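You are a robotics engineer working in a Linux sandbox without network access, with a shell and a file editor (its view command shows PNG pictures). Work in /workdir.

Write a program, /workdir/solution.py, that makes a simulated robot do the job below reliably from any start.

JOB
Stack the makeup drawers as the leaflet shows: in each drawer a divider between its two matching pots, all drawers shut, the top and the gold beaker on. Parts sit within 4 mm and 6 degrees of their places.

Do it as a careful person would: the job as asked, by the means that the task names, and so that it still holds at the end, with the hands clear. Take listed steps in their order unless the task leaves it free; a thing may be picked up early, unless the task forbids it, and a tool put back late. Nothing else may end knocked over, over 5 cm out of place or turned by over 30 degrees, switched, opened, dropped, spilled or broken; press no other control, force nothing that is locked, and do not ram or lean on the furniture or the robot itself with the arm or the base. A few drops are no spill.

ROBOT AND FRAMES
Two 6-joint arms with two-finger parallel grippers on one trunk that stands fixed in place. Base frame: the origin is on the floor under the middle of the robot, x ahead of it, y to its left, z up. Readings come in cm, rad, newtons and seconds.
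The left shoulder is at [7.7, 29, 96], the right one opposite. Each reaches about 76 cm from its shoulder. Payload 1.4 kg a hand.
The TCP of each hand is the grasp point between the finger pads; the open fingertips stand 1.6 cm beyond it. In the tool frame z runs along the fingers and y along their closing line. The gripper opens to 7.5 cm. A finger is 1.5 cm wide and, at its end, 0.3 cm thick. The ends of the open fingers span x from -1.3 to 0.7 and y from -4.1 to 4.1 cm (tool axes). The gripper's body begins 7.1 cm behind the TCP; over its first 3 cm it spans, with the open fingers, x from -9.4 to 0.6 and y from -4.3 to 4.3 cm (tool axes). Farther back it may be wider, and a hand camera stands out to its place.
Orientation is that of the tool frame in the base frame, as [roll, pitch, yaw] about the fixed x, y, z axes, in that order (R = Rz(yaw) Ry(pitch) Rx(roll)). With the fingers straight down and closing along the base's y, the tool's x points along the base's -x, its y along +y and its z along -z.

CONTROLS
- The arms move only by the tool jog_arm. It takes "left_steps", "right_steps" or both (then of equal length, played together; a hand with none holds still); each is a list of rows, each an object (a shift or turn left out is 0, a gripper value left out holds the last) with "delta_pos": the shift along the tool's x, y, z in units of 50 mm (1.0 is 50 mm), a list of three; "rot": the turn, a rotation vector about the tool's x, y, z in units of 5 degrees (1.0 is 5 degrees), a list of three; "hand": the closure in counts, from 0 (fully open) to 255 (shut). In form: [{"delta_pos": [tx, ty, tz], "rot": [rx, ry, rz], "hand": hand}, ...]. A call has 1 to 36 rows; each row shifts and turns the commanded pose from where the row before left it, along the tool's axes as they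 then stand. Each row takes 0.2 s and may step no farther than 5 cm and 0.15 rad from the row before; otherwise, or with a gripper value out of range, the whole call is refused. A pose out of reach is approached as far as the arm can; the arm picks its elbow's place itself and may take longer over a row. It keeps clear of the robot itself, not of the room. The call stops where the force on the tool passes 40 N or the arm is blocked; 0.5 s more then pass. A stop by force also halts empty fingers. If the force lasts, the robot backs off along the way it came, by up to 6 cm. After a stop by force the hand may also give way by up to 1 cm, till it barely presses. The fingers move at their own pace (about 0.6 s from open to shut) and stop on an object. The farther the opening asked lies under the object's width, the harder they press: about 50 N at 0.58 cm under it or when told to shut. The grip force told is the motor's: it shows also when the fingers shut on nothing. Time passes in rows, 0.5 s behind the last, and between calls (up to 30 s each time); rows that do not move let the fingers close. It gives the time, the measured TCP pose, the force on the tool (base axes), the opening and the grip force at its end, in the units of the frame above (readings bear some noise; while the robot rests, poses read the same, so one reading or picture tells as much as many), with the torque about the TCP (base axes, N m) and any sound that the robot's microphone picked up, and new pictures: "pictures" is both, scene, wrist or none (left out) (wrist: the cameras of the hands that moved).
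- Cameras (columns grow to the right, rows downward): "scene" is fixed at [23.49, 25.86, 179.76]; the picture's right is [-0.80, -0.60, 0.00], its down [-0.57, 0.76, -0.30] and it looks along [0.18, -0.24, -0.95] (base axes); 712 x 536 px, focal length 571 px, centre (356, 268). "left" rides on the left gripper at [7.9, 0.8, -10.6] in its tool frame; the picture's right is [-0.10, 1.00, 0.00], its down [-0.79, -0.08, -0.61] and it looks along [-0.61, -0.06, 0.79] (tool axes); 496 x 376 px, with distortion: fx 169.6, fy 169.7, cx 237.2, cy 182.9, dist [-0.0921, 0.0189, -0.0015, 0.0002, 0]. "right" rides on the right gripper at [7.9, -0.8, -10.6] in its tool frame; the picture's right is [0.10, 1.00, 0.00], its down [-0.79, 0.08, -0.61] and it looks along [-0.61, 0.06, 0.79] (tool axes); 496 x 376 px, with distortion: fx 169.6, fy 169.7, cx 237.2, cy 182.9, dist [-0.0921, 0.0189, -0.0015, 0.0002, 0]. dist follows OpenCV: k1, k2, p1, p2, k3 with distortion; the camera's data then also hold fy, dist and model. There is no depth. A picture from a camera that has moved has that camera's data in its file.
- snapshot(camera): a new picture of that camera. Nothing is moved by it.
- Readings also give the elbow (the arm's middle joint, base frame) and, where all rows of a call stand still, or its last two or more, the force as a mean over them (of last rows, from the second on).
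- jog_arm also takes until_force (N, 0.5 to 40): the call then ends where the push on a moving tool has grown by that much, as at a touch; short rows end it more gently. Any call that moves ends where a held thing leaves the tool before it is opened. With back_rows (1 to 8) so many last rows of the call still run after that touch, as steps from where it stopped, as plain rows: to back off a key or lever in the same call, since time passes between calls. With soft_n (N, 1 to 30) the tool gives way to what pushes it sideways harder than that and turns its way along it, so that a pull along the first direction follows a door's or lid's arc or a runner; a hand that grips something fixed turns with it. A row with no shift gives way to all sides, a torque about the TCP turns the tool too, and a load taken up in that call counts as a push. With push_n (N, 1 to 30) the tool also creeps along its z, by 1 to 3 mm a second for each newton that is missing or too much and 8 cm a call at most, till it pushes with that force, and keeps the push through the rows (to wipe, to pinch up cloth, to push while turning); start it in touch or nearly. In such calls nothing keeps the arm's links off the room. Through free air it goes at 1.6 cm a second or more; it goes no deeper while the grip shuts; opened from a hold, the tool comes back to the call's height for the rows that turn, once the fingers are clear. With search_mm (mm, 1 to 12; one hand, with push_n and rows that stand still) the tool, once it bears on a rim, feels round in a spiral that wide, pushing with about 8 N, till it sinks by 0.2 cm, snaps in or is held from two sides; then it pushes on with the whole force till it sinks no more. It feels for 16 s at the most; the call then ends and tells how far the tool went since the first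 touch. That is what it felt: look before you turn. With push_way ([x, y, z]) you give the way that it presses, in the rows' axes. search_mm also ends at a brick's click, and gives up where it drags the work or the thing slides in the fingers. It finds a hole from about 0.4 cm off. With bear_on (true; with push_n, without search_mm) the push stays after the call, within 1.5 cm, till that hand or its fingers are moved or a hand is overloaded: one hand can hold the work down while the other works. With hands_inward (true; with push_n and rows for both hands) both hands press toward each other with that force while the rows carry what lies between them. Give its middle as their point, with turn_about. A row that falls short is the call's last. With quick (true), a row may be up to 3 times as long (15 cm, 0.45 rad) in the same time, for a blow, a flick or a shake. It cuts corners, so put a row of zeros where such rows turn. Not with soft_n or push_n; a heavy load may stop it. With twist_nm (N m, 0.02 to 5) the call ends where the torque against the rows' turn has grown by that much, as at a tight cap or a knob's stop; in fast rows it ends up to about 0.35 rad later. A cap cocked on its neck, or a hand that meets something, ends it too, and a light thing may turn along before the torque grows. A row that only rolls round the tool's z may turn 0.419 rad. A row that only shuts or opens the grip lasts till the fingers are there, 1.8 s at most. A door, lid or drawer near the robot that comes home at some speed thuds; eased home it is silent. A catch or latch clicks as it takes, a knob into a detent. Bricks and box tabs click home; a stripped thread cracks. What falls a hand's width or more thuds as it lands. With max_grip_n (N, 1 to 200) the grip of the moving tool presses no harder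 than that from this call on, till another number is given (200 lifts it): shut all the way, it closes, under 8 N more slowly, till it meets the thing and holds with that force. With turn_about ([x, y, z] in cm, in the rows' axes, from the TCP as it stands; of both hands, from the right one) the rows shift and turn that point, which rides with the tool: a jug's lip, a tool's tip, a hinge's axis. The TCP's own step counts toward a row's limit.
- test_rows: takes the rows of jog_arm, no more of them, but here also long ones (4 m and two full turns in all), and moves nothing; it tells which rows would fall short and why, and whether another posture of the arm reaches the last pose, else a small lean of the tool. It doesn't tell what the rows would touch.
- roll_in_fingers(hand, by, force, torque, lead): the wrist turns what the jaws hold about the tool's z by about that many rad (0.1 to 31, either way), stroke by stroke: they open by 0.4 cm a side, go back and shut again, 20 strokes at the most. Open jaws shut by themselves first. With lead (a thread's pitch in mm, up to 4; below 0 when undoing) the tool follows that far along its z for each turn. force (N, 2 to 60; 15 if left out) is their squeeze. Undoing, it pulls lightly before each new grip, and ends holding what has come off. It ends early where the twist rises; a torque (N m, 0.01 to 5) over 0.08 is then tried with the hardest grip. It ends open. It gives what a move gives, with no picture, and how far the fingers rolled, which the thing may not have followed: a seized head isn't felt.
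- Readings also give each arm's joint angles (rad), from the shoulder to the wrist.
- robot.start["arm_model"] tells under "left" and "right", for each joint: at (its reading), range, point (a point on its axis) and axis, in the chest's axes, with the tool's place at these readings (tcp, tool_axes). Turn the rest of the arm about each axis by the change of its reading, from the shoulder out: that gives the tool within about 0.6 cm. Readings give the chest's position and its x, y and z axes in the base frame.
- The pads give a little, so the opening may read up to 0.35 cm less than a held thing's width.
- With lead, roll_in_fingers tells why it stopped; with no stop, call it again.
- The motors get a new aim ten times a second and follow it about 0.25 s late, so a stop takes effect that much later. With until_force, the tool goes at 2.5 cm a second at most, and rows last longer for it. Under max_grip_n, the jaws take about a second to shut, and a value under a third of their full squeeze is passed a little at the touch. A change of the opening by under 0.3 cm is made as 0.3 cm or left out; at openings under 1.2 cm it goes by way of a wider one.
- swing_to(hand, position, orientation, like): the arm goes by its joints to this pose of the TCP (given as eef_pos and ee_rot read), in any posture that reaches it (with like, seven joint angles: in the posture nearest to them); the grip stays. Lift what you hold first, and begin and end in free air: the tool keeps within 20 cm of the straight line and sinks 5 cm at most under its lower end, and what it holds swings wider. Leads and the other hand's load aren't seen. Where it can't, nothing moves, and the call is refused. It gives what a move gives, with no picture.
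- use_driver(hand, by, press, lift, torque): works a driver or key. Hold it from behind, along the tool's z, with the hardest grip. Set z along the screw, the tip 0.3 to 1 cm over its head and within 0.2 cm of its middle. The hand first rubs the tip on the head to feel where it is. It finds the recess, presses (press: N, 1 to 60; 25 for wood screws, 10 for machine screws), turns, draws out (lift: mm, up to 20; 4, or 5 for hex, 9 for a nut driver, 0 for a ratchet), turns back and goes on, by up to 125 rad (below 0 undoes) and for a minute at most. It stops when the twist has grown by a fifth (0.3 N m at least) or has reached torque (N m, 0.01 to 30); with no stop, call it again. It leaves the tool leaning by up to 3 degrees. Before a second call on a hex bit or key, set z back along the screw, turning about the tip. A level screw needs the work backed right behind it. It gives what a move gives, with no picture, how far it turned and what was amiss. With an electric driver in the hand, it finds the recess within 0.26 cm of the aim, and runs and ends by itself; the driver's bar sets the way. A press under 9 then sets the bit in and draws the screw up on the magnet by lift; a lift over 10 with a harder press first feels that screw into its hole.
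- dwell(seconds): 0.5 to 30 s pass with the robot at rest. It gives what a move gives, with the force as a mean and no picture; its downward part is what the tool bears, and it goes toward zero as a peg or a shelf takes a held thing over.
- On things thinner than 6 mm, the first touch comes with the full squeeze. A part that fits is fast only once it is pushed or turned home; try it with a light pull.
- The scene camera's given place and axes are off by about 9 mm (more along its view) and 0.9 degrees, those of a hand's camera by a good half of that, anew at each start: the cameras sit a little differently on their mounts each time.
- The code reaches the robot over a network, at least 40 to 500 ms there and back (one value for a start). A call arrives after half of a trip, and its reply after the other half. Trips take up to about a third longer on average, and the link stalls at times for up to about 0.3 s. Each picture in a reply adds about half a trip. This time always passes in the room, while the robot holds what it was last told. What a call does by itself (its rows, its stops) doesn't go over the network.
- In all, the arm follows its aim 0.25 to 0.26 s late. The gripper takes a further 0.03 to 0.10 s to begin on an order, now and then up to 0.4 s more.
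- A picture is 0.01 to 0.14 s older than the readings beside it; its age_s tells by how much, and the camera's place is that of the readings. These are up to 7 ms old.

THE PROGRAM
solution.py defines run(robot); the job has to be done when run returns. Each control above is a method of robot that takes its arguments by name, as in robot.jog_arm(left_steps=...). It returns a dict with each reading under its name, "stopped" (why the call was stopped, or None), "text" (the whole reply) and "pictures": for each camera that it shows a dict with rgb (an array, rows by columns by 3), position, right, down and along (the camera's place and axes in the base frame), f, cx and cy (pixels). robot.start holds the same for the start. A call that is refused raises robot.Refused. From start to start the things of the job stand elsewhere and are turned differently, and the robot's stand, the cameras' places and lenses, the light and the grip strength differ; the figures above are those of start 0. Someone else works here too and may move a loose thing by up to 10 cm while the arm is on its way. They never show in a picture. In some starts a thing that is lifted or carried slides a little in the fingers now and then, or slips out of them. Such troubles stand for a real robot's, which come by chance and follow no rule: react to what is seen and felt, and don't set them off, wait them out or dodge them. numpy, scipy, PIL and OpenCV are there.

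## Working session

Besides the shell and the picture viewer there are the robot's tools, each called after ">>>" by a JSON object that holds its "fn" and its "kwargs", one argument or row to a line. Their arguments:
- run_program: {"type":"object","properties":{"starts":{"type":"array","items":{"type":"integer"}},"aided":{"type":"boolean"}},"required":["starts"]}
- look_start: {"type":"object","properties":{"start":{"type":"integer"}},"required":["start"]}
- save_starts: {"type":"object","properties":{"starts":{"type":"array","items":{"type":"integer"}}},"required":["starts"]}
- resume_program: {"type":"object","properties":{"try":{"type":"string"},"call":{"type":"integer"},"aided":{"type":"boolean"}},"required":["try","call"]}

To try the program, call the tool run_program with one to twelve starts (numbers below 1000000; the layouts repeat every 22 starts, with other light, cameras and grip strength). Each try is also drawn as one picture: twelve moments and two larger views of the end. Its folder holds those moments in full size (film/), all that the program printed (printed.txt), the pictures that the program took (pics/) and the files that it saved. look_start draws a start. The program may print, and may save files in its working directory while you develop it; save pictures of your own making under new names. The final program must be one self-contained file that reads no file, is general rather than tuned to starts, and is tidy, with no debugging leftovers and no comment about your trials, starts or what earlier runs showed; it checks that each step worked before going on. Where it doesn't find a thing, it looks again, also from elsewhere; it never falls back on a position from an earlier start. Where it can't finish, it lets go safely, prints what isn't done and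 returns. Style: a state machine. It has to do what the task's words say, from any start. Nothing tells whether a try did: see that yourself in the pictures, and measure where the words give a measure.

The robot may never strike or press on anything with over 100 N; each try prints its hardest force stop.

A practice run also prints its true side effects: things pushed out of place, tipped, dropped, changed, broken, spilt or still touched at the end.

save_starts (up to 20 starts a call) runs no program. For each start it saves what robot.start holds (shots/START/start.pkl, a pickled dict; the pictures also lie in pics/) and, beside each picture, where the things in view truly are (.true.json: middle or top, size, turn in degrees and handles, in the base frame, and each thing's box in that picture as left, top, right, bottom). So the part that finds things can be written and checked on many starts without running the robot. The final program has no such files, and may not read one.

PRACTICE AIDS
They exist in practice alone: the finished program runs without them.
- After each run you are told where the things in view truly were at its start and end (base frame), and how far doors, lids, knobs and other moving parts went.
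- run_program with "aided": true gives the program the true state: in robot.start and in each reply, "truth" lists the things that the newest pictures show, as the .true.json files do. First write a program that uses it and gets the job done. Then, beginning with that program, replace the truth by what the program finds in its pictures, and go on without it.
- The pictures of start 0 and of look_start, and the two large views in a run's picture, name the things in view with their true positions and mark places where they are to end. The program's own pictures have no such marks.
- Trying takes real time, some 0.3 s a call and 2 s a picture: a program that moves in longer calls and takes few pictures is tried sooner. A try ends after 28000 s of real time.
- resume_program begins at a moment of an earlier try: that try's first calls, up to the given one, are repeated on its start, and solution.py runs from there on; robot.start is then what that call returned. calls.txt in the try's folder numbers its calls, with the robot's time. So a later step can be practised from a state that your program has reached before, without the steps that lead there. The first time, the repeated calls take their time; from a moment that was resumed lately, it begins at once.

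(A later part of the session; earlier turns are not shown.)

```bash
cd /workdir && cat src/f_job.py; cat dev/harness.py dev/build.sh
```

```text
# ---------------------------------------------------------------------------------- the job

MOST_SETBACKS = 8
MOST_MISSES = 6
LOOKOUTS = ((36, 32, 93, 0), (44, 12, 92, -25), (50, 30, 91, 0), (30, 8, 93, -50), (40, 46, 92, 20))


def looking_from(arm, x, y, z, yaw, tilt=12):
    """A tool pose on the arm's own side of the table, given as for the left arm."""
    side = np.sign(arm.linkage.foot[1])
    return pose(spin(Z, side * yaw * DEG) @ spin(Y, -tilt * DEG) @ FINGERS_DOWN, (x, side * y, z))


class Job:
    """The state machine. Each state is a method that returns the next one."""

    def __init__(self, robot):
        self.robot, self.world, self.steps = robot, World(robot), leaflet()
        self.planner = Planner(self.world, self.steps)
        self.step = self.plan = self.busy = self.empty_sag = None
        self.setbacks = self.misses = 0
        self.giving_up = False

    def run(self, state):
        while state:
            try:
                state = state()
            except (Stopped, self.robot.Refused):
                state = self.recover

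    # Moves that end with a look

    def watch(self, arm, goals, **options):
        reply = arm.follow(goals, look=True, **options)
        if arm.held and not self.gripping():
            raise Stopped('the hand is empty')
        return self.world.look(arm, reply)

    def travel(self, arm, goal, **options):
        if self.busy not in (None, arm):
            self.park(self.busy)
        self.busy = arm
        return self.watch(arm, self.planner.path(arm, goal), learn=0.7, **options)

    def adjust(self, arm, goal, step=1.0, **options):
        return self.watch(arm, line(arm.tool, goal, step, 0.05 * step), **options)

    def gripping(self):
        return max(self.plan.width - 0.45, 0.1) < self.plan.arm.opening < self.plan.width + 0.3

    def park(self, arm, **options):
        reply = arm.follow(self.planner.path(arm, looking_from(arm, 20, 37, 96, 25), 4), learn=0.7, **options)
        self.busy = None
        return reply

    # Searching

    def doubtful(self):
        """The loose parts that no near picture has shown clearly."""
        return [part for part in self.world.parts if part.merit < CLEAR_MATCH and not part.holder
                and part not in [step.part for step in self.steps if step.done]]

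    def search_scene(self):
        if self.busy:
            self.park(self.busy)
        view = View(self.robot.snapshot(camera='scene')['pictures']['scene'])
        if self.world.mat_rays is None:
            self.world.find_mat(view)
        for part in self.doubtful():
            self.world.search(view, self.world.scene_camera, part)

    def search_from(self, arm, goal, opening=FULL_OPENING):
        view, merits = self.travel(arm, goal, opening=opening)
        for part in self.doubtful():
            if self.world.search(view, arm.camera, part):
                merits[part] = part.merit
        return merits

    def search_table(self, wanted):
        """Looks from more and more places until the wanted parts have been seen clearly."""
        self.search_scene()
        for lookouts in (LOOKOUTS[:2], LOOKOUTS[2:]):
            for arm, lookout in itertools.product(self.world.arms, lookouts):
                if set(wanted) & set(self.doubtful()):
                    self.search_from(arm, looking_from(arm, *lookout))

    # Where the part is to go

    @property
    def onto_mat(self):
        return self.plan.spot is not None or not self.step.support

    def target(self):
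        return self.planner.goal(self.step) if self.plan.spot is None else self.plan.spot

    def tool_for(self, offset):
        """The tool pose that holds the part at an offset from its target."""
        return self.target() @ offset @ inverse(self.plan.part.relative)

    def misplacement(self, offset=np.eye(4)):
        """How far the corners of the part's foot are beside their places, and how high above them."""
        foot = self.plan.part.shape.foot * (0.5 if self.plan.part.shape.turns > 2 else 1)
        offsets = carry(inverse(self.target() @ offset) @ self.plan.part.pose, foot) - foot
        return length(offsets[:, :2]).max(), offsets[:, 2]

    def sink(self, offsets, circle, pace):
        """Lowers the part through offsets from its target, circling a little so that it finds its way in."""
        way = [raised(offsets[0], (inverse(self.target()) @ self.plan.part.pose - offsets[0])[2, 3])]
        for offset in offsets:
            way += line(way[-1], offset, pace, pace / 4)
        rows = np.arange(len(way))
        radii, angles = circle * np.minimum(np.minimum(rows, rows[::-1]) / 2, 1), rows * np.pi / 3 + self.misses
        twists = radii[:, None] * np.c_[np.cos(angles), np.sin(angles), np.zeros((len(rows), 3)), np.sin(0.6 * angles)]
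        twists *= (1, 0.3 if self.step.kind == 'divider' else 1, 0, 0, 0, 0.06)
        self.watch(self.plan.arm, self.tool_for(np.array(way) @ from_twist(twists))[1:], learn=0)
        return self.misplacement()[1].max()

    # States

    def survey(self):
        for arm in self.world.arms:
            self.world.find_fingers(arm, self.robot.start)
            self.world.find_fingers(arm, self.park(arm, opening=FULL_OPENING, look=True))
        self.search_table(self.world.parts)
        return self.next_step if self.world.base.found and self.planner.choose_site() else self.give_up

    def next_step(self):
        self.step = next((step for step in self.steps if not step.done), None)
        self.setbacks = 0
        return self.choose_grip if self.step else self.finish

    def candidates(self):
        taken = [step.part for step in self.steps if step.done]
        return [self.step.part] if self.step.part else [part for part in self.world.parts
                                                        if self.step.takes(part) and part not in taken]

    def choose_grip(self):
        parts = [part for part in self.candidates() if part.found]
        self.plan = self.planner.transfer(self.step, parts) if parts else None
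        if self.setbacks > MOST_SETBACKS:
            return self.give_up
        if not self.plan:
            return self.find_again
        self.plan.part.relabel(self.plan.relabel)
        return self.approach

    def find_again(self):
        self.setbacks += 2
        for part in self.candidates():
            part.forget()
        self.search_table(self.candidates())
        return self.choose_grip

    def approach(self):
        arm, part, grip = self.plan.arm, self.plan.part, self.plan.grip
        expected, opening = part.pose, self.planner.opening(part, self.plan.width)
        part.doubt(spread((0.3, 0.3, 0), np.array([0, 0, 2])))
        merits = self.search_from(arm, raised(expected @ grip, PICK_LIFT), opening)
        for attempt in range(4):
            if (merits.get(part) or 0) < GOOD_MATCH:
                return self.find_again
            if length(to_twist(inverse(expected) @ part.pose) / spread(1.5, 10)) > 1:
                self.setbacks += 0.5
                return self.choose_grip
            above = raised(part.pose @ grip, 3.4)
            if attempt and length(to_twist(inverse(above) @ arm.tool) / spread((0.3, 0.25, 0.6), 2.5)) < 1:
                break
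            _, merits = self.adjust(arm, above)
        return self.grasp

    def grasp(self):
        arm, part, grip = self.plan.arm, self.plan.part, self.plan.grip
        for attempt in range(3):
            _, merits = self.adjust(arm, part.pose @ grip, step=0.6, learn=0.15)
            error = to_twist(inverse(arm.tool) @ part.pose @ grip)
            if length(error / spread((0.3, 0.2, 0.3), 2.5)) < 1:
                break
        else:
            return self.recover
        arm.grip(0, max_grip_n=self.plan.squeeze)
        if not self.gripping():
            arm.grip(self.planner.opening(part, self.plan.width))
            return self.recover
        # The pads centre the part between them, and leave its place along them as it is.
        error = to_twist(inverse(arm.tool) @ part.pose @ grip)
        part.put(arm.tool @ from_twist(error * (1, 0, 1, 0, 1, 0)) @ inverse(grip), np.zeros(6), arm)
        part.doubt(spread((0.1, 0.07, 0.1), 1), grip)
        arm.held, self.step.part, self.empty_sag, self.misses = part, part, arm.sag, 0
        self.adjust(arm, raised(arm.tool, 3.5), step=0.6, learn=0.85)
        return self.bring

    def bring(self):
        arm = self.plan.arm
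        if self.onto_mat:
            self.travel(arm, self.tool_for(shift(z=2)))
            return self.stand_on_mat
        support = self.step.support.part
        self.world.base.doubt(spread((0.1, 0.1, 0), np.array([0, 0, 0.5])))
        support.doubt(spread((0.03, 0.1, 0.02), 0.2))
        _, merits = self.travel(arm, self.tool_for(raised(self.step.lead_in, self.step.hover)))
        return self.line_up if (merits.get(support) or 0) > GOOD_MATCH else self.find_tower

    def find_tower(self):
        arm, base = self.plan.arm, self.world.base
        self.setbacks += 2
        if self.setbacks > MOST_SETBACKS:
            return self.give_up
        base.doubt(spread((0.7, 0.7, 0), np.array([0, 0, 4])))
        view, merits = self.adjust(arm, raised(arm.tool, 5))
        if (merits.get(self.step.support.part) or 0) < SURE_MATCH:
            base.merit = 0.0
            self.world.search(view, arm.camera, base)
        return self.bring

    def stand_on_mat(self):
        self.adjust(self.plan.arm, self.tool_for(shift(z=0.9)), step=0.5)
        self.sink([shift(z=-0.6)], 0, 0.15)
        return self.release

    def line_up(self):
        above = raised(self.step.lead_in, self.step.mouth + 0.55)
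        for attempt in range(5):
            self.adjust(self.plan.arm, self.tool_for(above), step=0.5)
            beside, heights = self.misplacement(above)
            if beside < 0.12 + 0.02 * attempt and np.abs(heights).max() < 0.35:
                break
        return self.enter

    def enter(self):
        step, height = self.step, max(self.step.mouth - 1.3, -0.4)
        way = [raised(step.lead_in, height)]
        if step.kind == 'divider':
            # The low end slides up to the drawer's back wall, which then guides the other end in.
            inside = raised(step.lead_in, step.mouth - 0.5)
            way = [inside, shift(y=0.35) @ inside, shift(0, 0.12, step.mouth - 0.7), shift(z=height)]
        reached = self.sink(way, 0.1 + 0.025 * min(self.misses, 4), 0.09)
        return self.seat if reached < max(height + 0.55, 0.35) else self.back_out

    def seat(self):
        offset = self.step.lead_in if self.step.kind == 'drawer' else np.eye(4)
        for press in (0.3, 0.8, 1.5):
            if self.misplacement()[1].max() < 0.2:
                break
            self.sink([raised(offset, -press)], 0.08 * press, 0.25)
        if self.misplacement()[1].max() > 0.3:
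            return self.back_out
        if self.step.kind == 'drawer':
            self.adjust(self.plan.arm, self.tool_for(shift(0, 0.15, -0.05)), step=0.15, learn=0)
        return self.release

    def back_out(self):
        arm = self.plan.arm
        self.misses += 1
        self.adjust(arm, raised(arm.tool, self.step.mouth + 1.0 - self.misplacement()[1].min()), step=0.4, learn=0)
        return self.line_up if self.misses < MOST_MISSES else self.give_up

    def release(self):
        arm, part = self.plan.arm, self.plan.part
        resting = part.pose
        arm.held, arm.sag = None, self.empty_sag
        part.put(resting, spread(0.12, 1.2), None if self.onto_mat else self.world.base)
        arm.grip(self.plan.width + 1.1)
        self.adjust(arm, raised(arm.tool, 4), step=0.5, learn=0.7)
        return self.check

    def check(self):
        part = self.plan.part
        if self.giving_up:
            return self.finish
        if part.merit < SURE_MATCH:
            part.doubt(spread(0.5, 4))
            self.adjust(self.plan.arm, raised(self.plan.arm.tool, 2))
        if part.merit < GOOD_MATCH:
            return self.find_again
        beside, heights = self.misplacement()
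        if self.plan.spot is None and (not self.step.support or beside < 0.3 and np.abs(heights).max() < 0.35):
            self.step.done = True
            return self.next_step
        self.setbacks += 1
        return self.choose_grip

    def recover(self):
        """Backs off after a stop or a failed grip, and goes on from what the hand still holds."""
        arm = self.busy
        self.setbacks += 1
        if self.setbacks > MOST_SETBACKS + 4:
            return self.report
        if arm and arm.held and not self.gripping():
            return self.find_dropped
        if arm:
            self.adjust(arm, raised(arm.tool, 4), step=0.5, learn=0)
        if self.giving_up or self.setbacks > MOST_SETBACKS:
            return self.give_up
        return self.bring if arm and arm.held else self.choose_grip if self.step else self.survey

    def find_dropped(self):
        arm, part = self.plan.arm, self.plan.part
        arm.held, arm.sag = None, self.empty_sag
        part.forget()
        self.search_from(arm, raised(arm.tool, 5))
        return self.choose_grip

    def give_up(self):
        arm, self.giving_up = self.busy, True
        if arm and arm.held:
            self.plan.spot = self.planner.spot_for_load(arm)
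            if self.plan.spot is not None:
                return self.bring
        return self.finish

    def finish(self):
        if self.busy and not self.busy.held:
            self.park(self.busy)
        return self.report

    def report(self):
        undone = [str(step) for step in self.steps if not step.done]
        if undone:
            print('Not done:', undone[0])


def run(robot):
    job = Job(robot)
    job.run(job.survey)

# ======== development only
import pickle, traceback, os, time as _time
np.set_printoptions(precision=2, suppress=True, linewidth=220)
class Rec:
    def __init__(s, robot): s.r = robot; s.start = robot.start; s.Refused = robot.Refused; s.n = 0; s.pics = 0; s.last = robot.start; s.calls = []
    def __getattr__(s, name):
        if name.startswith('__'): raise AttributeError(name)
        def call(**k):
            r = getattr(s.r, name)(**k); s.n += 1; s.last = r
            s.calls.append((s.n, name, k, {a: b for a, b in r.items() if a not in ('pictures', 'text', 'truth')}))
            if r.get('stopped'): LOG('   STOPPED', r['stopped'])
            if r.get('sound') or 'sound' in r.get('text', '') or 'heard' in r.get('text', ''): LOG('   SOUND', [l for l in r['text'].split('\n') if 'sound' in l or 'heard' in l])
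            return r
        return call
_out = None; JOB = None; REC = None; TRACE = []
def LOG(*a): print(*a, file=_out, flush=True)
def _truth(reply):
    H = dict(base=3.3, frame=2.7, top=1.9, drawer=1.8, divider=1.55, pot=1.35); o = []
    for t in reply.get('truth', []):
        k = t['name'].split()[-1]
        if k in H: o.append((k, pose(spin(Z, t['yaw'] * DEG), t['centre']) @ shift(0, .8 * (k == 'drawer'), -H[k]), t['tilt']))
    return o
def _snap(tag, view, eye, reply, cam):
    cv2.imwrite(f'v{REC.n:04d}.jpg', reply['pictures'][cam]['rgb'][..., ::-1], [1, 97])
    TRACE.append(dict(n=REC.n, tag=tag, eye=eye, pic={k: v for k, v in reply['pictures'][cam].items() if k != 'rgb'}, covered=np.packbits(view.covered), truth=reply.get('truth'),
                      parts=[(p.kind, p.colour, p.pose, isinstance(p.holder, Arm)) for p in JOB.world.known()]))
_look = World.look
def look(self, arm, reply):
    view, m = _look(self, arm, reply); j = JOB; s = f" #{REC.n} {STATE[:7]} {arm.side[0]} w{arm.opening:.2f} Fz{reply[arm.side + '_contact_force'][2]:.0f} off{arm.reading[2, 3] - arm.aim[2, 3]:.1f}"
    f = lambda T: '%.1f %.1f %.1f/%.1f %.1f %.1f' % (*to_twist(T)[:3] * 10, *to_twist(T)[3:] / DEG)
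    try:
        p = j.plan.part
        if STATE in ('approach', 'grasp') and not arm.held: s += ' T@g ' + f(inverse(p.pose) @ arm.tool @ inverse(j.plan.grip) if 0 else inverse(p.pose @ shift(*j.plan.grip[:3, 3])) @ arm.tool @ inverse(pose(j.plan.grip[:3, :3])))
        elif STATE not in ('survey', 'find_again', 'find_dropped'):
            s += ' P@g ' + f(inverse(j.target()) @ p.pose)
            if arm.held and STATE in ('grasp', 'bring', 'back_out', 'recover'): s += ' hand ' + f(p.relative @ j.plan.grip)
            tr = _truth(reply)
            if tr and j.step.support and j.plan.spot is None:
                near = lambda q: min([t for t in tr if t[0] == q.kind], key=lambda t: length(t[1][:3, 3] - q.pose[:3, 3] - ZOFF[0]))
                a, b = near(p), near(j.step.support.part); ZOFF[0] = b[1][:3, 3] - j.step.support.part.pose[:3, 3]; E = inverse(b[1] @ j.step.seat) @ a[1]
                s += ' TRUE %.1f %.1f %.1f' % tuple(E[:3, 3] * 10) + f" {(yaw_of(E) / DEG + 90) % 180 - 90:.0f} t{a[2]}"
    except Exception: pass
    LOG(s, '|', ' '.join(f'{q.kind[:2]}{"*" * (j.plan is not None and q is j.plan.part)}{x * 100:.0f}' for q, x in m.items() if x is not None and (STATE == 'survey' or x < .35 or j.plan and q is j.plan.part or j.step and j.step.support and q is j.step.support.part)))
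    _snap(STATE, view, arm.camera()[0], reply, arm.side)
    return view, m
World.look = look; ZOFF = [np.zeros(3)]
def _save(name, state):
    JOB.robot = JOB.world.robot = None
    for a in JOB.world.arms: a.robot = None
    pickle.dump((JOB, state, REC.n), open(name, 'wb')); _attach()
def _attach():
    JOB.robot = JOB.world.robot = REC
    for a in JOB.world.arms: a.robot = REC
def run(robot):
    global _out, JOB, REC, STATE
    _out = open('log.txt', 'w'); REC = Rec(robot)
    import sys, types
    mod = sys.modules.setdefault('sol', types.ModuleType('sol'))
    for k, v in list(globals().items()):
        if isinstance(v, type) and v.__module__ == Job.__module__ and v is not Job: v.__module__ = 'sol'; setattr(mod, k, v)
    Job.__module__ = 'sol'; mod.Job = Job
    if RESUME:
        JOB, name, REC.n = pickle.load(open(RESUME, 'rb')); _attach(); state = getattr(JOB, name)
        for p in JOB.world.parts: p.shape = SHAPES[p.kind]
        for a, b in zip(JOB.steps, leaflet()): a.seat, a.mouth, a.in_tower, a.lead_in = b.seat, b.mouth, b.in_tower, b.lead_in
        JOB.planner.seat_costs = {s: JOB.planner.seat_cost(s) for s in JOB.steps}
    else:
        JOB = Job(REC); state = JOB.survey
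    def traced(name, method):
        def wrapper(self):
            global STATE
            STATE = name
            if name == 'next_step':
                done = sum(s.done for s in self.steps); _save(f'state{done:02d}_{REC.n}.pkl', name)
                if done >= STOP_AFTER: raise KeyboardInterrupt
            extra = ''
            if name == 'approach':
                p = self.plan; extra = f"{self.step} {p.arm.side} at {p.part.pose[:3, 3]} yaw {yaw_of(p.part.pose) / DEG:.0f} grip {p.grip[:3, 3]} tilt {tilt_of(p.grip @ pose(FINGERS_DOWN)) / DEG:.0f} cost {p.cost:.1f} spot {None if p.spot is None else (p.spot[:2, 3], round(yaw_of(p.spot) / DEG))}"
            if extra or name in ('recover', 'give_up', 'find_again', 'finish', 'find_dropped', 'find_tower'): LOG(name.upper(), extra)
            return method(self)
        return wrapper
    names = list(vars(Job)); helpers = ('target', 'tool_for', 'misplacement', 'candidates')
    import inspect
    for name in names[names.index('survey'):]:
        m = vars(Job)[name]
        if inspect.isfunction(m) and name not in helpers and m.__code__.co_argcount == 1: setattr(Job, name, traced(name, m))
    state = getattr(JOB, state.__name__); t0 = _time.process_time()
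    try: JOB.run(state)
    except KeyboardInterrupt: pass
    except Exception: LOG(traceback.format_exc()); print('CRASH', traceback.format_exc()[-300:])
    LOG('end cpu', round(_time.process_time() - t0), 'site', JOB.planner.site is not None and (JOB.planner.site[:2, 3], round(yaw_of(JOB.planner.site) / DEG)))
    pickle.dump((TRACE, REC.calls), open('trace.pkl', 'wb'))
#!/bin/bash
# build.sh            -> final program;  build.sh dev [stop_after] [state.pkl] -> with the logging harness
cd /workdir; cat src/*.py > solution.py
if [ "$1" = dev ]; then cat dev/harness.py >> solution.py; echo "STOP_AFTER = ${2:-99}; RESUME = '${3}'" >> solution.py; fi
python -c "import solution"
```

```bash
cd /workdir && sed -n 268,301p src/d_world.py; cat dev/digest.py dev/show.py dev/ed.py dev/lib.py dev/t5.py dev/t6.py; ls runs; nproc; free -g
```

```text
        order = np.argsort(-sum(shares))
        order = order[shares[0][order] > 0.5][:8000]
        poses, share = poses[order], sum(shares)[order]
        upper = np.flatnonzero(shape.points[:, 2] >= shape.patches['own'][0, 2] - 0.01)
        upper = upper[::len(upper) // 70 + 1]
        points = carry(to_eye @ poses, shape.points[upper])
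        bins = view.edge_bins(points, shape.directions[upper] @ np.swapaxes((to_eye @ poses)[:, :3, :3], 1, 2))
        poses = poses[np.argsort(-view.edge_score(points, bins, 2.5) - 0.4 * share)]
        best = []
        while len(poses) and len(best) < 8:
            best.append(poses[0])
            poses = poses[(length(poses[:, :3, 3] - poses[0, :3, 3]) > 2) | (poses[:, :3, 0] @ poses[0, :3, 0] < 0.8)]
        return best

    def search(self, view, camera, part):
        """Searches the whole picture for a part. Notes it where it matches better than where it was thought to be."""
        eye, results = camera()[0], []
        for T in self.guesses(view, eye, part):
            tilt = 1 if self.on_mat(part.shape, T, 0.3) else 4
            cov = np.diag(spread((0.35, 0.35, 0.6), np.r_[tilt, tilt, 4]) ** 2)
            result = self.fit(view, eye, part, T, cov)
            if result:
                results.append((result[2], T @ from_twist(result[0])))
        merit, T = max(results, key=lambda result: result[0], default=(0, None))
        if merit < max(SURE_MATCH, part.merit + 0.05):
            return False
        self.lay(part, T, 2.5, 10)
        # What was seen only from afar still has to be seen from near.
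        part.facing, part.merit = 0.0, min(merit, 0.36 if length(T[:3, 3] - eye[:3, 3]) > 36 else 1)
        relative, jacobian, cov = self.relation(camera, part)
        seen = self.in_sight(view, eye, part, T)
        self.estimate.absorb(jacobian, cov, *view.refine(relative, part.shape.points[seen], part.shape.directions[seen],
                                                         cov, to_twist(inverse(part.pose) @ T)))
        return True
# one line per step of each log
import sys,glob,re
for f in sorted(sum([glob.glob(f'/workdir/runs/{a}/log.txt') for a in sys.argv[1:]],[])):
    out=[];last=None;L=open(f).read().split('\n')
    for l in L:
        w=l.split()
        if not w: continue
        if w[0]=='APPROACH':
            k=w[2][:3]+w[4]+w[6][0].upper()+('(spot)' if 'spot None' not in l else '');out.append(('\n   ' if w[2] in('frame','top') and last!=w[2] else ' ')+k+':');last=w[2]
        elif w[0][0]=='#':
            s=w[1];out.append(dict(survey='v',approac='a',grasp='g',bring='b',stand_o='m',line_up='l',enter='e',seat='s',back_ou='X',release='r',check='c').get(s,'?'))
            m=re.search(r'TRUE (\S+) (\S+) (\S+) (\S+) t(\d+)',l)
            if s=='release' and m and (max(abs(float(m[1])),abs(float(m[2])))>2.1 or abs(float(m[3]))>2.5 or int(m[5])>1): out.append(f'<{m[1]},{m[2]},{m[3]},t{m[5]}>')
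        elif w[0] in('STOPPED','SOUND'): out.append(f'[{l.strip()[:110]}]')
        elif w[0].isupper(): out.append(f' {w[0]} ')
        elif w[0]=='end': out.append(' '+l[4:].replace('array',''))
        elif 'Error' in w[0]: out.append(l)
    print(f.split('/')[-2],''.join(out))
# show.py run n [n...] [crop x0,y0,x1,y1] [z3] [raw] : overlay of the tracked parts
exec(open('/workdir/dev/lib.py').read())
def frame(run, TR, n, z=2, crop=None, raw=False):
    t = [t for t in TR if t['n'] == n][-1]; bgr = cv2.imread(f'{run}/v{n:04d}.jpg'); view = View(dict(t['pic'], rgb=bgr[..., ::-1]))
    im = cv2.resize(bgr, None, fx=z, fy=z, interpolation=cv2.INTER_CUBIC); eye = t['eye']
    for kind, col, T, held in ([] if raw else t['parts']):
        S = SHAPES[kind]; P = carry(inverse(eye) @ T, S.points); s = view.shows(P) & ~S.hides(S.points, (inverse(T) @ eye)[:3, 3], -0.02)
        for k2, _, T2, _ in t['parts']:
            if T2 is not T: s &= ~SHAPES[k2].hides(carry(inverse(T2) @ T, S.points), (inverse(T2) @ eye)[:3, 3], 0.03)
        for u in view.project(P[s]): cv2.circle(im, tuple(np.round((u + .5) * z - .5).astype(int).tolist()), 1, (0, 0, 255) if held else (0, 255, 0), -1)
    if crop: im = im[int(crop[1] * z):int(crop[3] * z), int(crop[0] * z):int(crop[2] * z)]
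    cv2.putText(im, str(n), (4, 16), 0, .55, (255, 255, 0), 2); return im
if __name__ == '__main__':
    a = sys.argv[1:]; run = glob.glob(f'/workdir/runs/{a[0]}')[0]; TR = pickle.load(open(run + '/trace.pkl', 'rb'))[0]
    z = ([float(x[1:]) for x in a if x[0] == 'z'] + [1])[0]; crop = ([list(map(int, x.split(','))) for x in a if ',' in x] + [None])[0]
    ims = [frame(run, TR, int(n), z, crop, 'raw' in a) for n in a[1:] if n.isdigit()]
    cols = max(1, min(len(ims), 1500 // max(i.shape[1] for i in ims))); H = max(i.shape[0] for i in ims); W = max(i.shape[1] for i in ims)
    out = np.zeros((H * -(-len(ims) // cols), W * cols, 3), np.uint8)
    for i, im in enumerate(ims): out[i // cols * H:i // cols * H + im.shape[0], i % cols * W:i % cols * W + im.shape[1]] = im
    cv2.imwrite('/workdir/tmp/s.png', out)
def sub(p,*pairs):
    p='/workdir/src/'+p+'.py' if '/' not in p else p
    s=open(p).read()
    for a,b in zip(pairs[::2],pairs[1::2]):
        assert a in s,(p,a)
        s=s.replace(a,b)
    open(p,'w').write(s)
def cut(p,a,b,new):
    p='/workdir/src/'+p+'.py'
    s=open(p).read();i=s.index(a);j=s.index(b,i) if b else len(s)
    open(p,'w').write(s[:i]+new+s[j:])
import glob,pickle,sys,os,json,time
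for _f in sorted(glob.glob('/workdir/src/*.py')): exec(compile(open(_f).read(),_f,'exec'))
sys.path.insert(0,'/workdir/dev')
from mont import mont
np.set_printoptions(precision=2,suppress=True,linewidth=220)
def truth_parts(things):
    out=[]
    for t in things:
        k=t['name'].split()[-1];c=t['centre'];S=SHAPES[k]
        out.append((k,t['name'],pose(spin(Z,t['yaw']*DEG),c)@shift(0,.8 if k=='drawer' else 0,-t['size'][2]/2 if 0 else -dict(base=3.3,frame=2.7,top=1.9,drawer=1.8,divider=1.55,pot=1.35)[k]),t['tilt']))
    return out
def draw(w,view,eye,z=2,parts=None):
    im=cv2.resize(np.clip(view.image,0,255).astype(np.uint8)[...,::-1],None,fx=z,fy=z,interpolation=cv2.INTER_CUBIC)
    c=cv2.resize(view.covered,None,fx=z,fy=z,interpolation=0);im[cv2.morphologyEx(c,cv2.MORPH_GRADIENT,np.ones((2,2)))>0]=(255,0,255)
    for p in parts or w.known():
        s=w.in_sight(view,eye,p,p.pose,p.shape.points)
        for u in view.project(carry(inverse(eye)@p.pose,p.shape.points[s])): cv2.circle(im,tuple(np.round((u+.5)*z-.5).astype(int).tolist()),1,(0,0,255) if isinstance(p.holder,Arm) else (0,255,0),-1)
    return im
def rigid(A,B):
    a,b=A.mean(0),B.mean(0);H=(A-a)[:,:2].T@(B-b)[:,:2];th=np.arctan2(H[0,1]-H[1,0],H[0,0]+H[1,1]);R=spin(Z,th);return pose(R,b-R@a)
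def versus(w,tp):
    P=[p for p in w.known() if any(k==p.kind for k,*_ in tp)];Ts=[min([T for k,n,T,t in tp if k==p.kind],key=lambda T:length(T[:3,3]-p.pose[:3,3])) for p in P]
    G=rigid(np.array([p.pose[:3,3] for p in P]),np.array([T[:3,3] for T in Ts]));out={}
    for p,T in zip(P,Ts):
        M=G@p.pose;per=2*np.pi/p.shape.turns;out[p]=np.r_[M[:3,3]-T[:3,3],0 if p.kind=='pot' else ((yaw_of(M)-yaw_of(T)+per/2)%per-per/2)/DEG]
    return out
exec(open('/workdir/dev/lib.py').read())
for st in map(int,sys.argv[1:]):
    L=pickle.load(open(f'/workdir/runs/008_start{st}/log.pkl','rb'));r=dict(L)['scene'];tp=truth_parts(r['truth'])
    class R: start=L[0][1]
    w=World(R);A={a.side:a for a in w.arms};v=View(r['pictures']['scene']);w.find_mat(v);t0=time.time()
    for p in w.parts: w.search(v,w.scene_camera,p)
    s=f"{st} miss {[p.kind[:3] for p in w.parts if not p.found]}"
    for h,r in L[1:3]: a=A[h];a.take_in(r);w.find_fingers(a,r)
    for h,r in L[4:]:
        a=A[h];a.take_in(r);v=w.hand_view(a,r);m=w.observe(v,a.camera)
        for p,x in m.items():
            if x is not None and x<GOOD_MATCH: p.rest=None;s+=f' -{p.kind[:3]}'
        for p in w.parts:
            if not p.found and w.search(v,a.camera,p): s+=f' +{p.kind[:3]}'
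        if h=='right': s+=' | '+' '.join(f'{p.kind[:2]}{x*100:.0f}' for p,x in m.items() if x is not None and p.kind in('rack','divider'))
    e=versus(w,tp);print(s,'END',[p.kind[:3] for p in w.parts if not p.found],' '.join(f'{p.kind[:2]}{length(x[:2])*10:.0f}/{x[2]*10:.0f}/{x[3]:.0f}' for p,x in e.items() if length(x[:3])>.25 or abs(x[3])>2))
from lib import *
def fake(st):
    s=pickle.load(open(f'../shots/{st}/start.pkl','rb'))
    class R: start=s
    w=World(R);v=View(s['pictures']['scene']);w.find_mat(v);d={}
    for c in ['scene','left','right']:
        for t in json.load(open(f'../shots/{st}/pics/000_{c}.true.json'))['things']: d[tuple(t['centre'])]=t
    tp=truth_parts(d.values());col=dict(face='yellow',eye='blue',lip='pink');dv=[T for k,n,T,t in tp if k=='divider']
    for k,n,T,t in tp:
        p=next(p for p in w.parts if p.kind==k and not p.found and (k!='pot' or p.colour==col[n.split()[0]]));w.lay(p,T,.1,.1)
    if len(dv)==3:
        M=sorted(dv,key=lambda T:T[1,3])[1];w.lay(w.rack,M,.1,.1);w.lay(w.parts[7],M@shift(18,-11),.1,.1)
    return w
if __name__=='__main__':
  for st in map(int,sys.argv[1:]) if sys.argv[1:] else range(22):
    w=fake(st)
    if len(w.known())<len(w.parts): print(st,'missing',[str(p) for p in w.parts if not p.found]);continue
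    steps=leaflet();t0=time.time();P=Planner(w,steps)
    if not P.choose_site(): print(st,'NO SITE');continue
    t1=time.time();out=[];used=[]
    for s in steps:
        for k in range(3):
            t=P.transfer(s,[p for p in w.parts if (p.kind,p.colour)==(s.kind,s.colour) and p not in used])
            if t is None: out.append(s.kind[:2]+'FAIL');t=Transfer(0,w.arms[0],next(p for p in w.parts if (p.kind,p.colour)==(s.kind,s.colour) and p not in used),0,0);break
            out.append(f"{s.kind[:2]}{t.arm.side[0].upper()}{tilt_of(t.grip@pose(FINGERS_DOWN))/DEG:.0f}:{t.cost:.0f}"+('' if t.spot is None else '>'))
            if t.spot is None: break
            t.part.put(t.spot,np.zeros(6))
        s.part=t.part;used.append(t.part);t.part.put(P.goal(s),np.zeros(6),w.base if s.support else None)
    print(st,f'{t1-t0:.0f}s {time.time()-t1:.0f}s',P.site[:2,3],round(yaw_of(P.site)/DEG),round(P.site_cost),' '.join(out))
003_start10
004_start1
005_start1
005_start14
005_start20
006_start1
007_start14
008_start110
008_start111
008_start112
008_start113
008_start114
008_start115
008_start116
008_start117
008_start118
008_start119
008_start120
009_start110
009_start129
010_start110
010_start129
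011_start110
011_start129
012_start111
012_start112
012_start113
012_start114
012_start115
012_start129
2
               total        used        free      shared  buff/cache   available
Mem:               3           0           3           0           0           3
Swap:              0           0           0
```

View /workdir/start0/pics/000_scene.png

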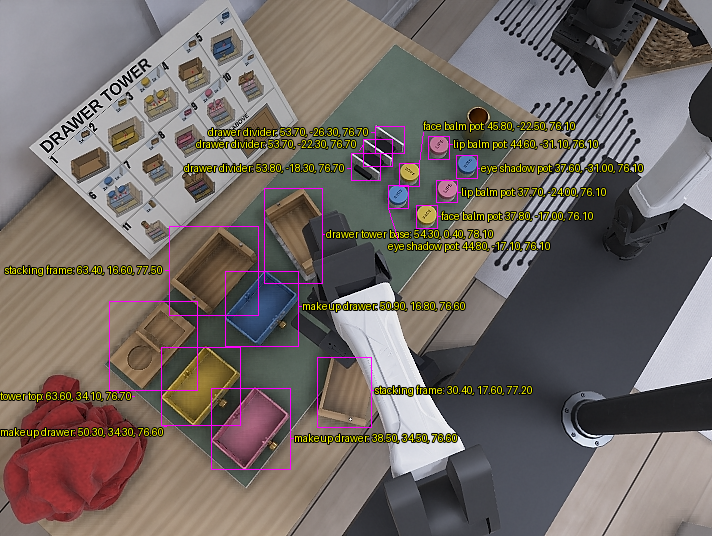

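```bash
cd /workdir && python dev/digest.py '012*' '011_start110'; grep -n "" runs/012_start112/log.txt | sed -n 85,125p | cut -c1-170
```

```text
011_start110 vvvvv bas0R:aaggbmmr dra2L:a dra2L:aaggbllllessr div2R:aaggbllesr pot2R:aaggblesr pot2R:aaggbllesr
   fra6L:aaggblller dra6L:aaggblessr div6R:aaggggblesr pot6R:aaggblesr<2.8,0.0,0.9,t0> pot6R:a pot6R:aaggblesr
   fra10L:aaggbller dra11L:a FIND_AGAIN ? dra11L:a FIND_AGAIN ? dra11L:aaggbllessr div11R:aaggbllesr pot11R:aaggblesr pot11R:aaggblllesr
   top15L:aaggbller bea16R:aaggblleXlleXlleXler FINISH  cpu 70 site (([40.5, -2. ]), -90)
012_start111 vvvvvvvvvv bas0R:aaggbmmr dra2L:aaggbllllleXllllleXllllleXllllleXllllleXllllleX GIVE_UP  RECOVER  FIND_DROPPED ? dra2R:[STOPPED stopped in row 5 (left hand): the force on the tool passed its limit at 40 N (the readings are from af] RECOVER ? GIVE_UP  FINISH  cpu 37 site (([42., -6.]), -90)
012_start112 vvvvvvvvvv bas0R:aaggbmmr dra2L:a dra2L:aaggblllessr div2R:aaggblesr pot2R:aaggblesr pot2R:aaggblesr<2.2,-0.0,0.7,t0>
   fra6R:aaggbller dra6L:aaggbleXlleXleXleXleXleX GIVE_UP bmmr FINISH  cpu 46 site (([45., -2.]), -180)
012_start113 vvvvvvvvvv bas0L:aaggbmmr dra2L:aaggblessr div2L:a FIND_AGAIN ?????????? div2L:a FIND_AGAIN ?????????? FIND_AGAIN ?????????? FIND_AGAIN ?????????? FIND_AGAIN ?????????? GIVE_UP  FINISH  cpu 49 site (([52.5, 18. ]), -165)
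012_start114 vvvvvvvvvv bas0L:aaaggbmmr dra2L:aaggblessr div2R:aaggblesr pot2R:aagggblesr<2.6,0.5,0.7,t0> pot2R:aaggbllesr
   fra6L:aaggbler dra6L:aaggblessr div7R:aaggbllesr pot7R:aaggblesr pot7R:aaggbllesr
   fra10L:aagggbler dra11L:aaggbllessr div11R:aaggbllesr div11L:aaggbleXlleXleXleXleXllleX GIVE_UP bmmr FINISH  cpu 63 site (([39., -2.]), -180)
012_start115 vvvvvvvvvv bas0L:aaaggbmmr dra2L:aaggblllllesssr<8.8,-133.5,-16.5,t0>c FIND_AGAIN ?????????? dra2L:a FIND_AGAIN ?????????? dra2L:a FIND_AGAIN ?????????? dra2L:a FIND_AGAIN ?????????? dra2L:a FIND_AGAIN ?????????? GIVE_UP  FINISH  cpu 61 site (([45., -2.]), -165)
012_start129 vvvvvvvvvv bas0L:aaggbmmr dra2L:aagggblessr div2R:aaggblllllesr pot2R:aaggbllllleXllllleXllllleXllllleXllllleXllllleX GIVE_UP bmmr FINISH  cpu 42 site (([42., -2.]), -105)
85: #100 line_up l w0.27 Fz1 off-0.2 P@g -0.5 -2.9 47.6/0.2 0.2 -0.0 TRUE 0.0 -2.8 48.5 0 t1 | dr*37 fr46
86: #101 enter l w0.27 Fz5 off1.1 P@g -4.5 -1.5 39.6/0.7 1.6 0.0 TRUE -3.0 -1.8 40.5 0 t2 | dr*38 fr51
87: #102 back_ou l w0.27 Fz-1 off-1.0 P@g -3.5 -1.7 50.2/0.5 1.3 0.1 hand 0.7 0.2 -1.0/-0.7 -0.7 0.0 TRUE -3.0 -1.8 51.5 0 t2 | dr*38 fr50
88: #103 line_up l w0.27 Fz-1 off-0.1 P@g -0.1 -3.9 46.9/0.1 -0.1 0.1 TRUE 0.0 -3.8 48.5 0 t1 | dr*36 fr56
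89: #104 enter l w0.27 Fz2 off0.5 P@g -1.8 -1.8 34.1/0.9 0.6 0.2 TRUE -1.0 -1.8 35.5 0 t2 | dr*37 fr50
90: #105 back_ou l w0.27 Fz-2 off-1.1 P@g -1.6 -1.8 49.0/0.6 0.2 0.2 hand 0.7 0.2 -1.1/-0.6 -0.7 0.1 TRUE -1.0 -1.8 49.5 0 t1 | dr*38 fr50
91: #106 line_up l w0.27 Fz-0 off-0.4 P@g -0.7 -3.6 46.8/0.1 -0.0 0.3 TRUE 0.0 -3.8 47.5 0 t1 | dr*36 fr54
92: #107 enter l w0.27 Fz0 off0.3 P@g -1.8 -1.4 34.0/0.9 0.9 0.1 TRUE -1.0 -1.8 35.5 0 t2 | dr*37 fr53
93: #108 back_ou l w0.27 Fz-1 off-1.0 P@g -0.9 -1.5 50.2/0.7 0.5 0.1 hand 0.7 0.2 -1.0/-0.5 -0.7 0.1 TRUE 0.0 -1.8 51.5 0 t1 | dr*38 fr52
94: #109 line_up l w0.27 Fz-1 off-0.1 P@g -0.3 -4.0 46.8/-0.2 0.2 0.3 TRUE 0.0 -3.8 47.5 0 t1 | dr*36 fr58
95: #110 enter l w0.27 Fz3 off0.9 P@g -4.5 -2.5 39.4/0.5 1.3 0.0 TRUE -3.0 -2.8 40.5 0 t2 | dr*38 fr44
96: #111 back_ou l w0.27 Fz-2 off-1.1 P@g -3.4 -3.2 50.0/0.4 1.1 0.0 hand 0.7 0.2 -1.0/-0.6 -0.7 0.1 TRUE -3.0 -3.8 50.5 0 t1 | dr*37 fr46
97: #112 line_up l w0.27 Fz0 off0.0 P@g -0.6 -3.0 48.5/0.4 0.1 0.0 TRUE 0.0 -2.8 49.5 0 t1 | dr*37 fr44
98: #113 enter l w0.27 Fz-0 off-0.2 P@g -1.7 -0.7 33.9/1.2 0.7 0.1 TRUE -1.0 -0.8 35.5 0 t2 | dr*37 fr55
99: #114 back_ou l w0.27 Fz-2 off-1.1 P@g -0.5 -1.4 49.5/0.9 0.1 0.1 hand 0.7 0.3 -1.1/-0.5 -0.7 0.1 TRUE 0.0 -1.8 50.5 0 t2 | dr*38 fr50
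100:GIVE_UP 
101: #115 bring l w0.27 Fz-2 off-0.7 P@g -0.4 -4.6 18.7/-1.2 0.4 0.1 hand 0.6 0.4 -1.7/-0.5 -0.9 0.0 | dr*37
102: #116 stand_o l w0.27 Fz-0 off0.0 P@g -0.0 -2.2 9.8/-0.4 0.2 -0.1 | dr*37
103: #117 stand_o l w0.27 Fz4 off0.7 P@g -0.3 -0.4 1.7/0.1 -0.1 -0.2 | dr*38
104: #119 release l w1.36 Fz-1 off-0.5 P@g -0.2 -0.3 1.0/-0.3 0.4 -0.2 | dr*38 fr45
105:FINISH 
106:end cpu 46 site (array([45., -2.]), -180)
```

```bash
cd /workdir && sed -n 64,85p runs/012_start112/log.txt | cut -c1-170; grep -A12 "APPROACH yellow drawer" runs/012_start112/log.txt | tail -14 | cut -c1-170
```

```text
 #77 release r w4.91 Fz-1 off-0.4 P@g 1.1 0.3 -1.1/-0.2 -0.6 0.2 TRUE 2.2 -0.0 0.7 60 t0 | dr58 po*72
APPROACH wood frame at 6 cm right at [30.6  14.39 74.58] yaw -114 grip [0.68 3.95 3.31] tilt 19 cost 0.1 spot None
 #78 approac r w2.23 Fz1 off0.2 T@g 0.5 5.8 54.4/-0.0 -0.1 -0.1 | fr*59 ba58
 #79 approac r w2.23 Fz1 off0.5 T@g -1.3 2.2 33.8/0.1 -0.1 0.1 | fr*58 ba57
 #80 grasp r w2.23 Fz1 off0.6 T@g -1.4 -0.2 1.5/0.1 0.2 0.1 | fr*57 ba53
 #82 grasp r w0.55 Fz-2 off-0.9 P@g 146.1 -163.0 -30.0/3.1 2.9 64.8 hand 1.1 -0.2 0.8/-0.2 0.2 -0.1 TRUE 149.0 -164.0 -31.0 65 t4 | fr*58 ba56
 #83 bring r w0.55 Fz-1 off0.2 P@g 0.8 -1.0 28.6/0.1 0.1 0.1 hand 1.2 -0.2 0.8/-0.1 0.2 -0.1 TRUE 1.0 -1.0 28.0 0 t0 | fr*59 ba57
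 #84 line_up r w0.55 Fz-1 off0.1 P@g 2.2 -0.9 12.2/0.1 -0.1 0.3 TRUE 2.0 -1.0 12.0 0 t0 | fr*58 ba60
 #85 line_up r w0.55 Fz-1 off-0.2 P@g -0.4 0.1 14.7/0.1 -0.0 0.1 TRUE -1.0 0.0 14.0 0 t0 | fr*56 ba57
 #86 enter r w0.55 Fz2 off0.6 P@g 0.2 -0.1 0.4/-0.2 0.0 0.0 TRUE 0.0 0.0 0.0 0 t0 | fr*48 ba60
 #88 release r w1.74 Fz-2 off-0.4 P@g -0.0 0.1 0.6/0.1 -0.0 -0.0 TRUE 0.0 0.0 0.0 0 t0 | fr*56 ba59
APPROACH blue drawer at 6 cm left at [52.38 19.16 74.83] yaw 91 grip [-1.81 -3.75  2.7 ] tilt 28 cost 1.9 spot None
 #90 approac l w1.85 Fz-1 off-0.1 T@g 6.3 -3.4 54.8/-0.4 0.2 0.5 | dr*36 fr53
 #91 approac l w1.85 Fz0 off0.5 T@g 1.3 -0.3 34.2/0.1 0.2 0.4 | dr*34 fr51
 #92 grasp l w1.85 Fz0 off0.5 T@g -1.3 0.4 -0.6/0.1 0.0 -0.3 | dr*36
 #94 grasp l w0.27 Fz-2 off-0.9 P@g -70.1 -207.6 -33.2/0.3 -0.5 -90.3 hand 0.6 0.2 -2.1/-0.4 -0.7 0.1 TRUE -71.0 -207.8 -35.5 -90 t1 | dr*37 fr48
 #95 bring l w0.27 Fz-0 off-0.1 P@g 4.0 -7.1 67.4/-0.6 -0.6 -0.3 hand 0.6 0.3 -1.2/-0.5 -0.7 0.1 TRUE 5.0 -6.8 67.5 0 t1 | dr*35 fr55
 #96 line_up l w0.27 Fz1 off0.1 P@g -0.2 -3.7 49.2/-0.1 -0.3 0.2 TRUE 0.0 -3.8 49.5 0 t1 | dr*36 fr54
 #97 enter l w0.27 Fz6 off1.1 P@g -4.5 -2.9 39.3/0.2 1.5 0.2 TRUE -4.0 -2.8 40.5 0 t2 | dr*37 fr52
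 #98 back_ou l w0.27 Fz-2 off-1.0 P@g -4.8 -2.8 50.7/0.1 1.7 0.3 hand 0.7 0.2 -1.0/-0.6 -0.6 0.1 TRUE -4.0 -2.8 51.5 0 t2 | dr*37 fr44
 #99 line_up l w0.27 Fz0 off-0.1 P@g -1.7 -3.2 47.7/0.0 0.4 0.0 TRUE -1.0 -3.8 48.5 0 t1 | dr*37 fr48
 #100 line_up l w0.27 Fz1 off-0.2 P@g -0.5 -2.9 47.6/0.2 0.2 -0.0 TRUE 0.0 -2.8 48.5 0 t1 | dr*37 fr46
 #28 approac l w1.83 Fz-0 off-0.0 T@g 32.2 77.4 51.2/-1.1 -0.5 -179.8 | dr*56 fr24
APPROACH yellow drawer at 2 cm left at [51.45 36.35 74.79] yaw -90 grip [-1.82 -3.75  2.81] tilt 19 cost 0.4 spot None
 #30 approac l w1.83 Fz0 off-0.1 T@g 2.6 1.4 53.5/-0.2 -0.0 -0.5 | dr*52
 #31 approac l w1.83 Fz1 off0.4 T@g 0.6 0.6 34.2/0.2 -0.0 -0.1 | dr*51
 #32 grasp l w1.83 Fz1 off0.4 T@g -0.2 -0.7 0.8/0.2 -0.1 -0.0 | dr*49
 #34 grasp l w0.25 Fz-2 off-0.6 P@g -57.7 -380.4 14.7/-1.0 -0.5 90.8 hand -0.2 0.3 -3.0/-0.3 -0.1 0.1 TRUE -61.0 -381.8 13.5 -90 t1 | dr*47
 #35 bring l w0.25 Fz-2 off-0.6 P@g 0.6 -7.3 70.2/0.0 -0.5 -0.6 hand -0.2 0.2 -3.1/-0.3 -0.1 0.1 TRUE 1.1 -7.8 70.5 -1 t1 | dr*43 ba56
 #36 line_up l w0.25 Fz0 off0.0 P@g -1.7 -5.3 47.7/-0.1 0.0 0.0 TRUE -1.0 -5.8 47.5 0 t0 | dr*42 ba54 ra17
 #37 line_up l w0.25 Fz-2 off-0.6 P@g -1.0 -5.1 46.8/0.0 -0.1 -0.1 TRUE -1.0 -5.8 46.5 0 t1 | dr*42 ba54 ra13
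 #38 line_up l w0.25 Fz-1 off-0.7 P@g 0.6 -3.7 45.7/-0.0 0.1 -0.3 TRUE 1.0 -3.8 45.5 -0 t0 | dr*43 ba54 ra25
 #39 enter l w0.25 Fz0 off-0.1 P@g -0.5 -4.4 27.6/-0.2 0.0 0.1 TRUE 0.0 -4.8 27.5 0 t0 | dr*44 ba54
 #40 seat l w0.25 Fz2 off0.3 P@g -0.5 -4.3 1.0/-0.0 0.1 0.4 TRUE 0.0 -4.8 0.5 0 t0 | ba42 dr*52 ra33
 #41 seat l w0.25 Fz0 off0.1 P@g -0.1 0.3 1.0/-0.1 0.2 0.2 TRUE 1.0 0.2 0.5 0 t0 | ba31 dr*54
 #43 release l w1.34 Fz-1 off-0.6 P@g -0.0 0.0 0.7/-0.7 -0.0 -0.0 TRUE 1.0 0.2 0.5 0 t0 | ba50 dr*58
```

```bash
cd /workdir && python dev/show.py '012_start112' 100 104 107 110 z1.5; ls runs/012_start112 | head -30; ls runs/012_start112/film
```

```text
calls.txt
film
film.png
log.txt
pics
printed.txt
solution.py
state00_16.pkl
state01_26.pkl
state02_43.pkl
state03_55.pkl
state04_66.pkl
state05_77.pkl
state06_88.pkl
trace.pkl
v0004.jpg
v0005.jpg
v0007.jpg
v0008.jpg
v0010.jpg
v0011.jpg
v0012.jpg
v0014.jpg
v0015.jpg
v0016.jpg
v0017.jpg
v0018.jpg
v0019.jpg
v0021.jpg
v0022.jpg
00_0s.png
01_27s.png
02_52s.png
03_78s.png
04_97s.png
05_129s.png
06_163s.png
07_208s.png
08_252s.png
09_325s.png
10_382s.png
11_466s.png
```

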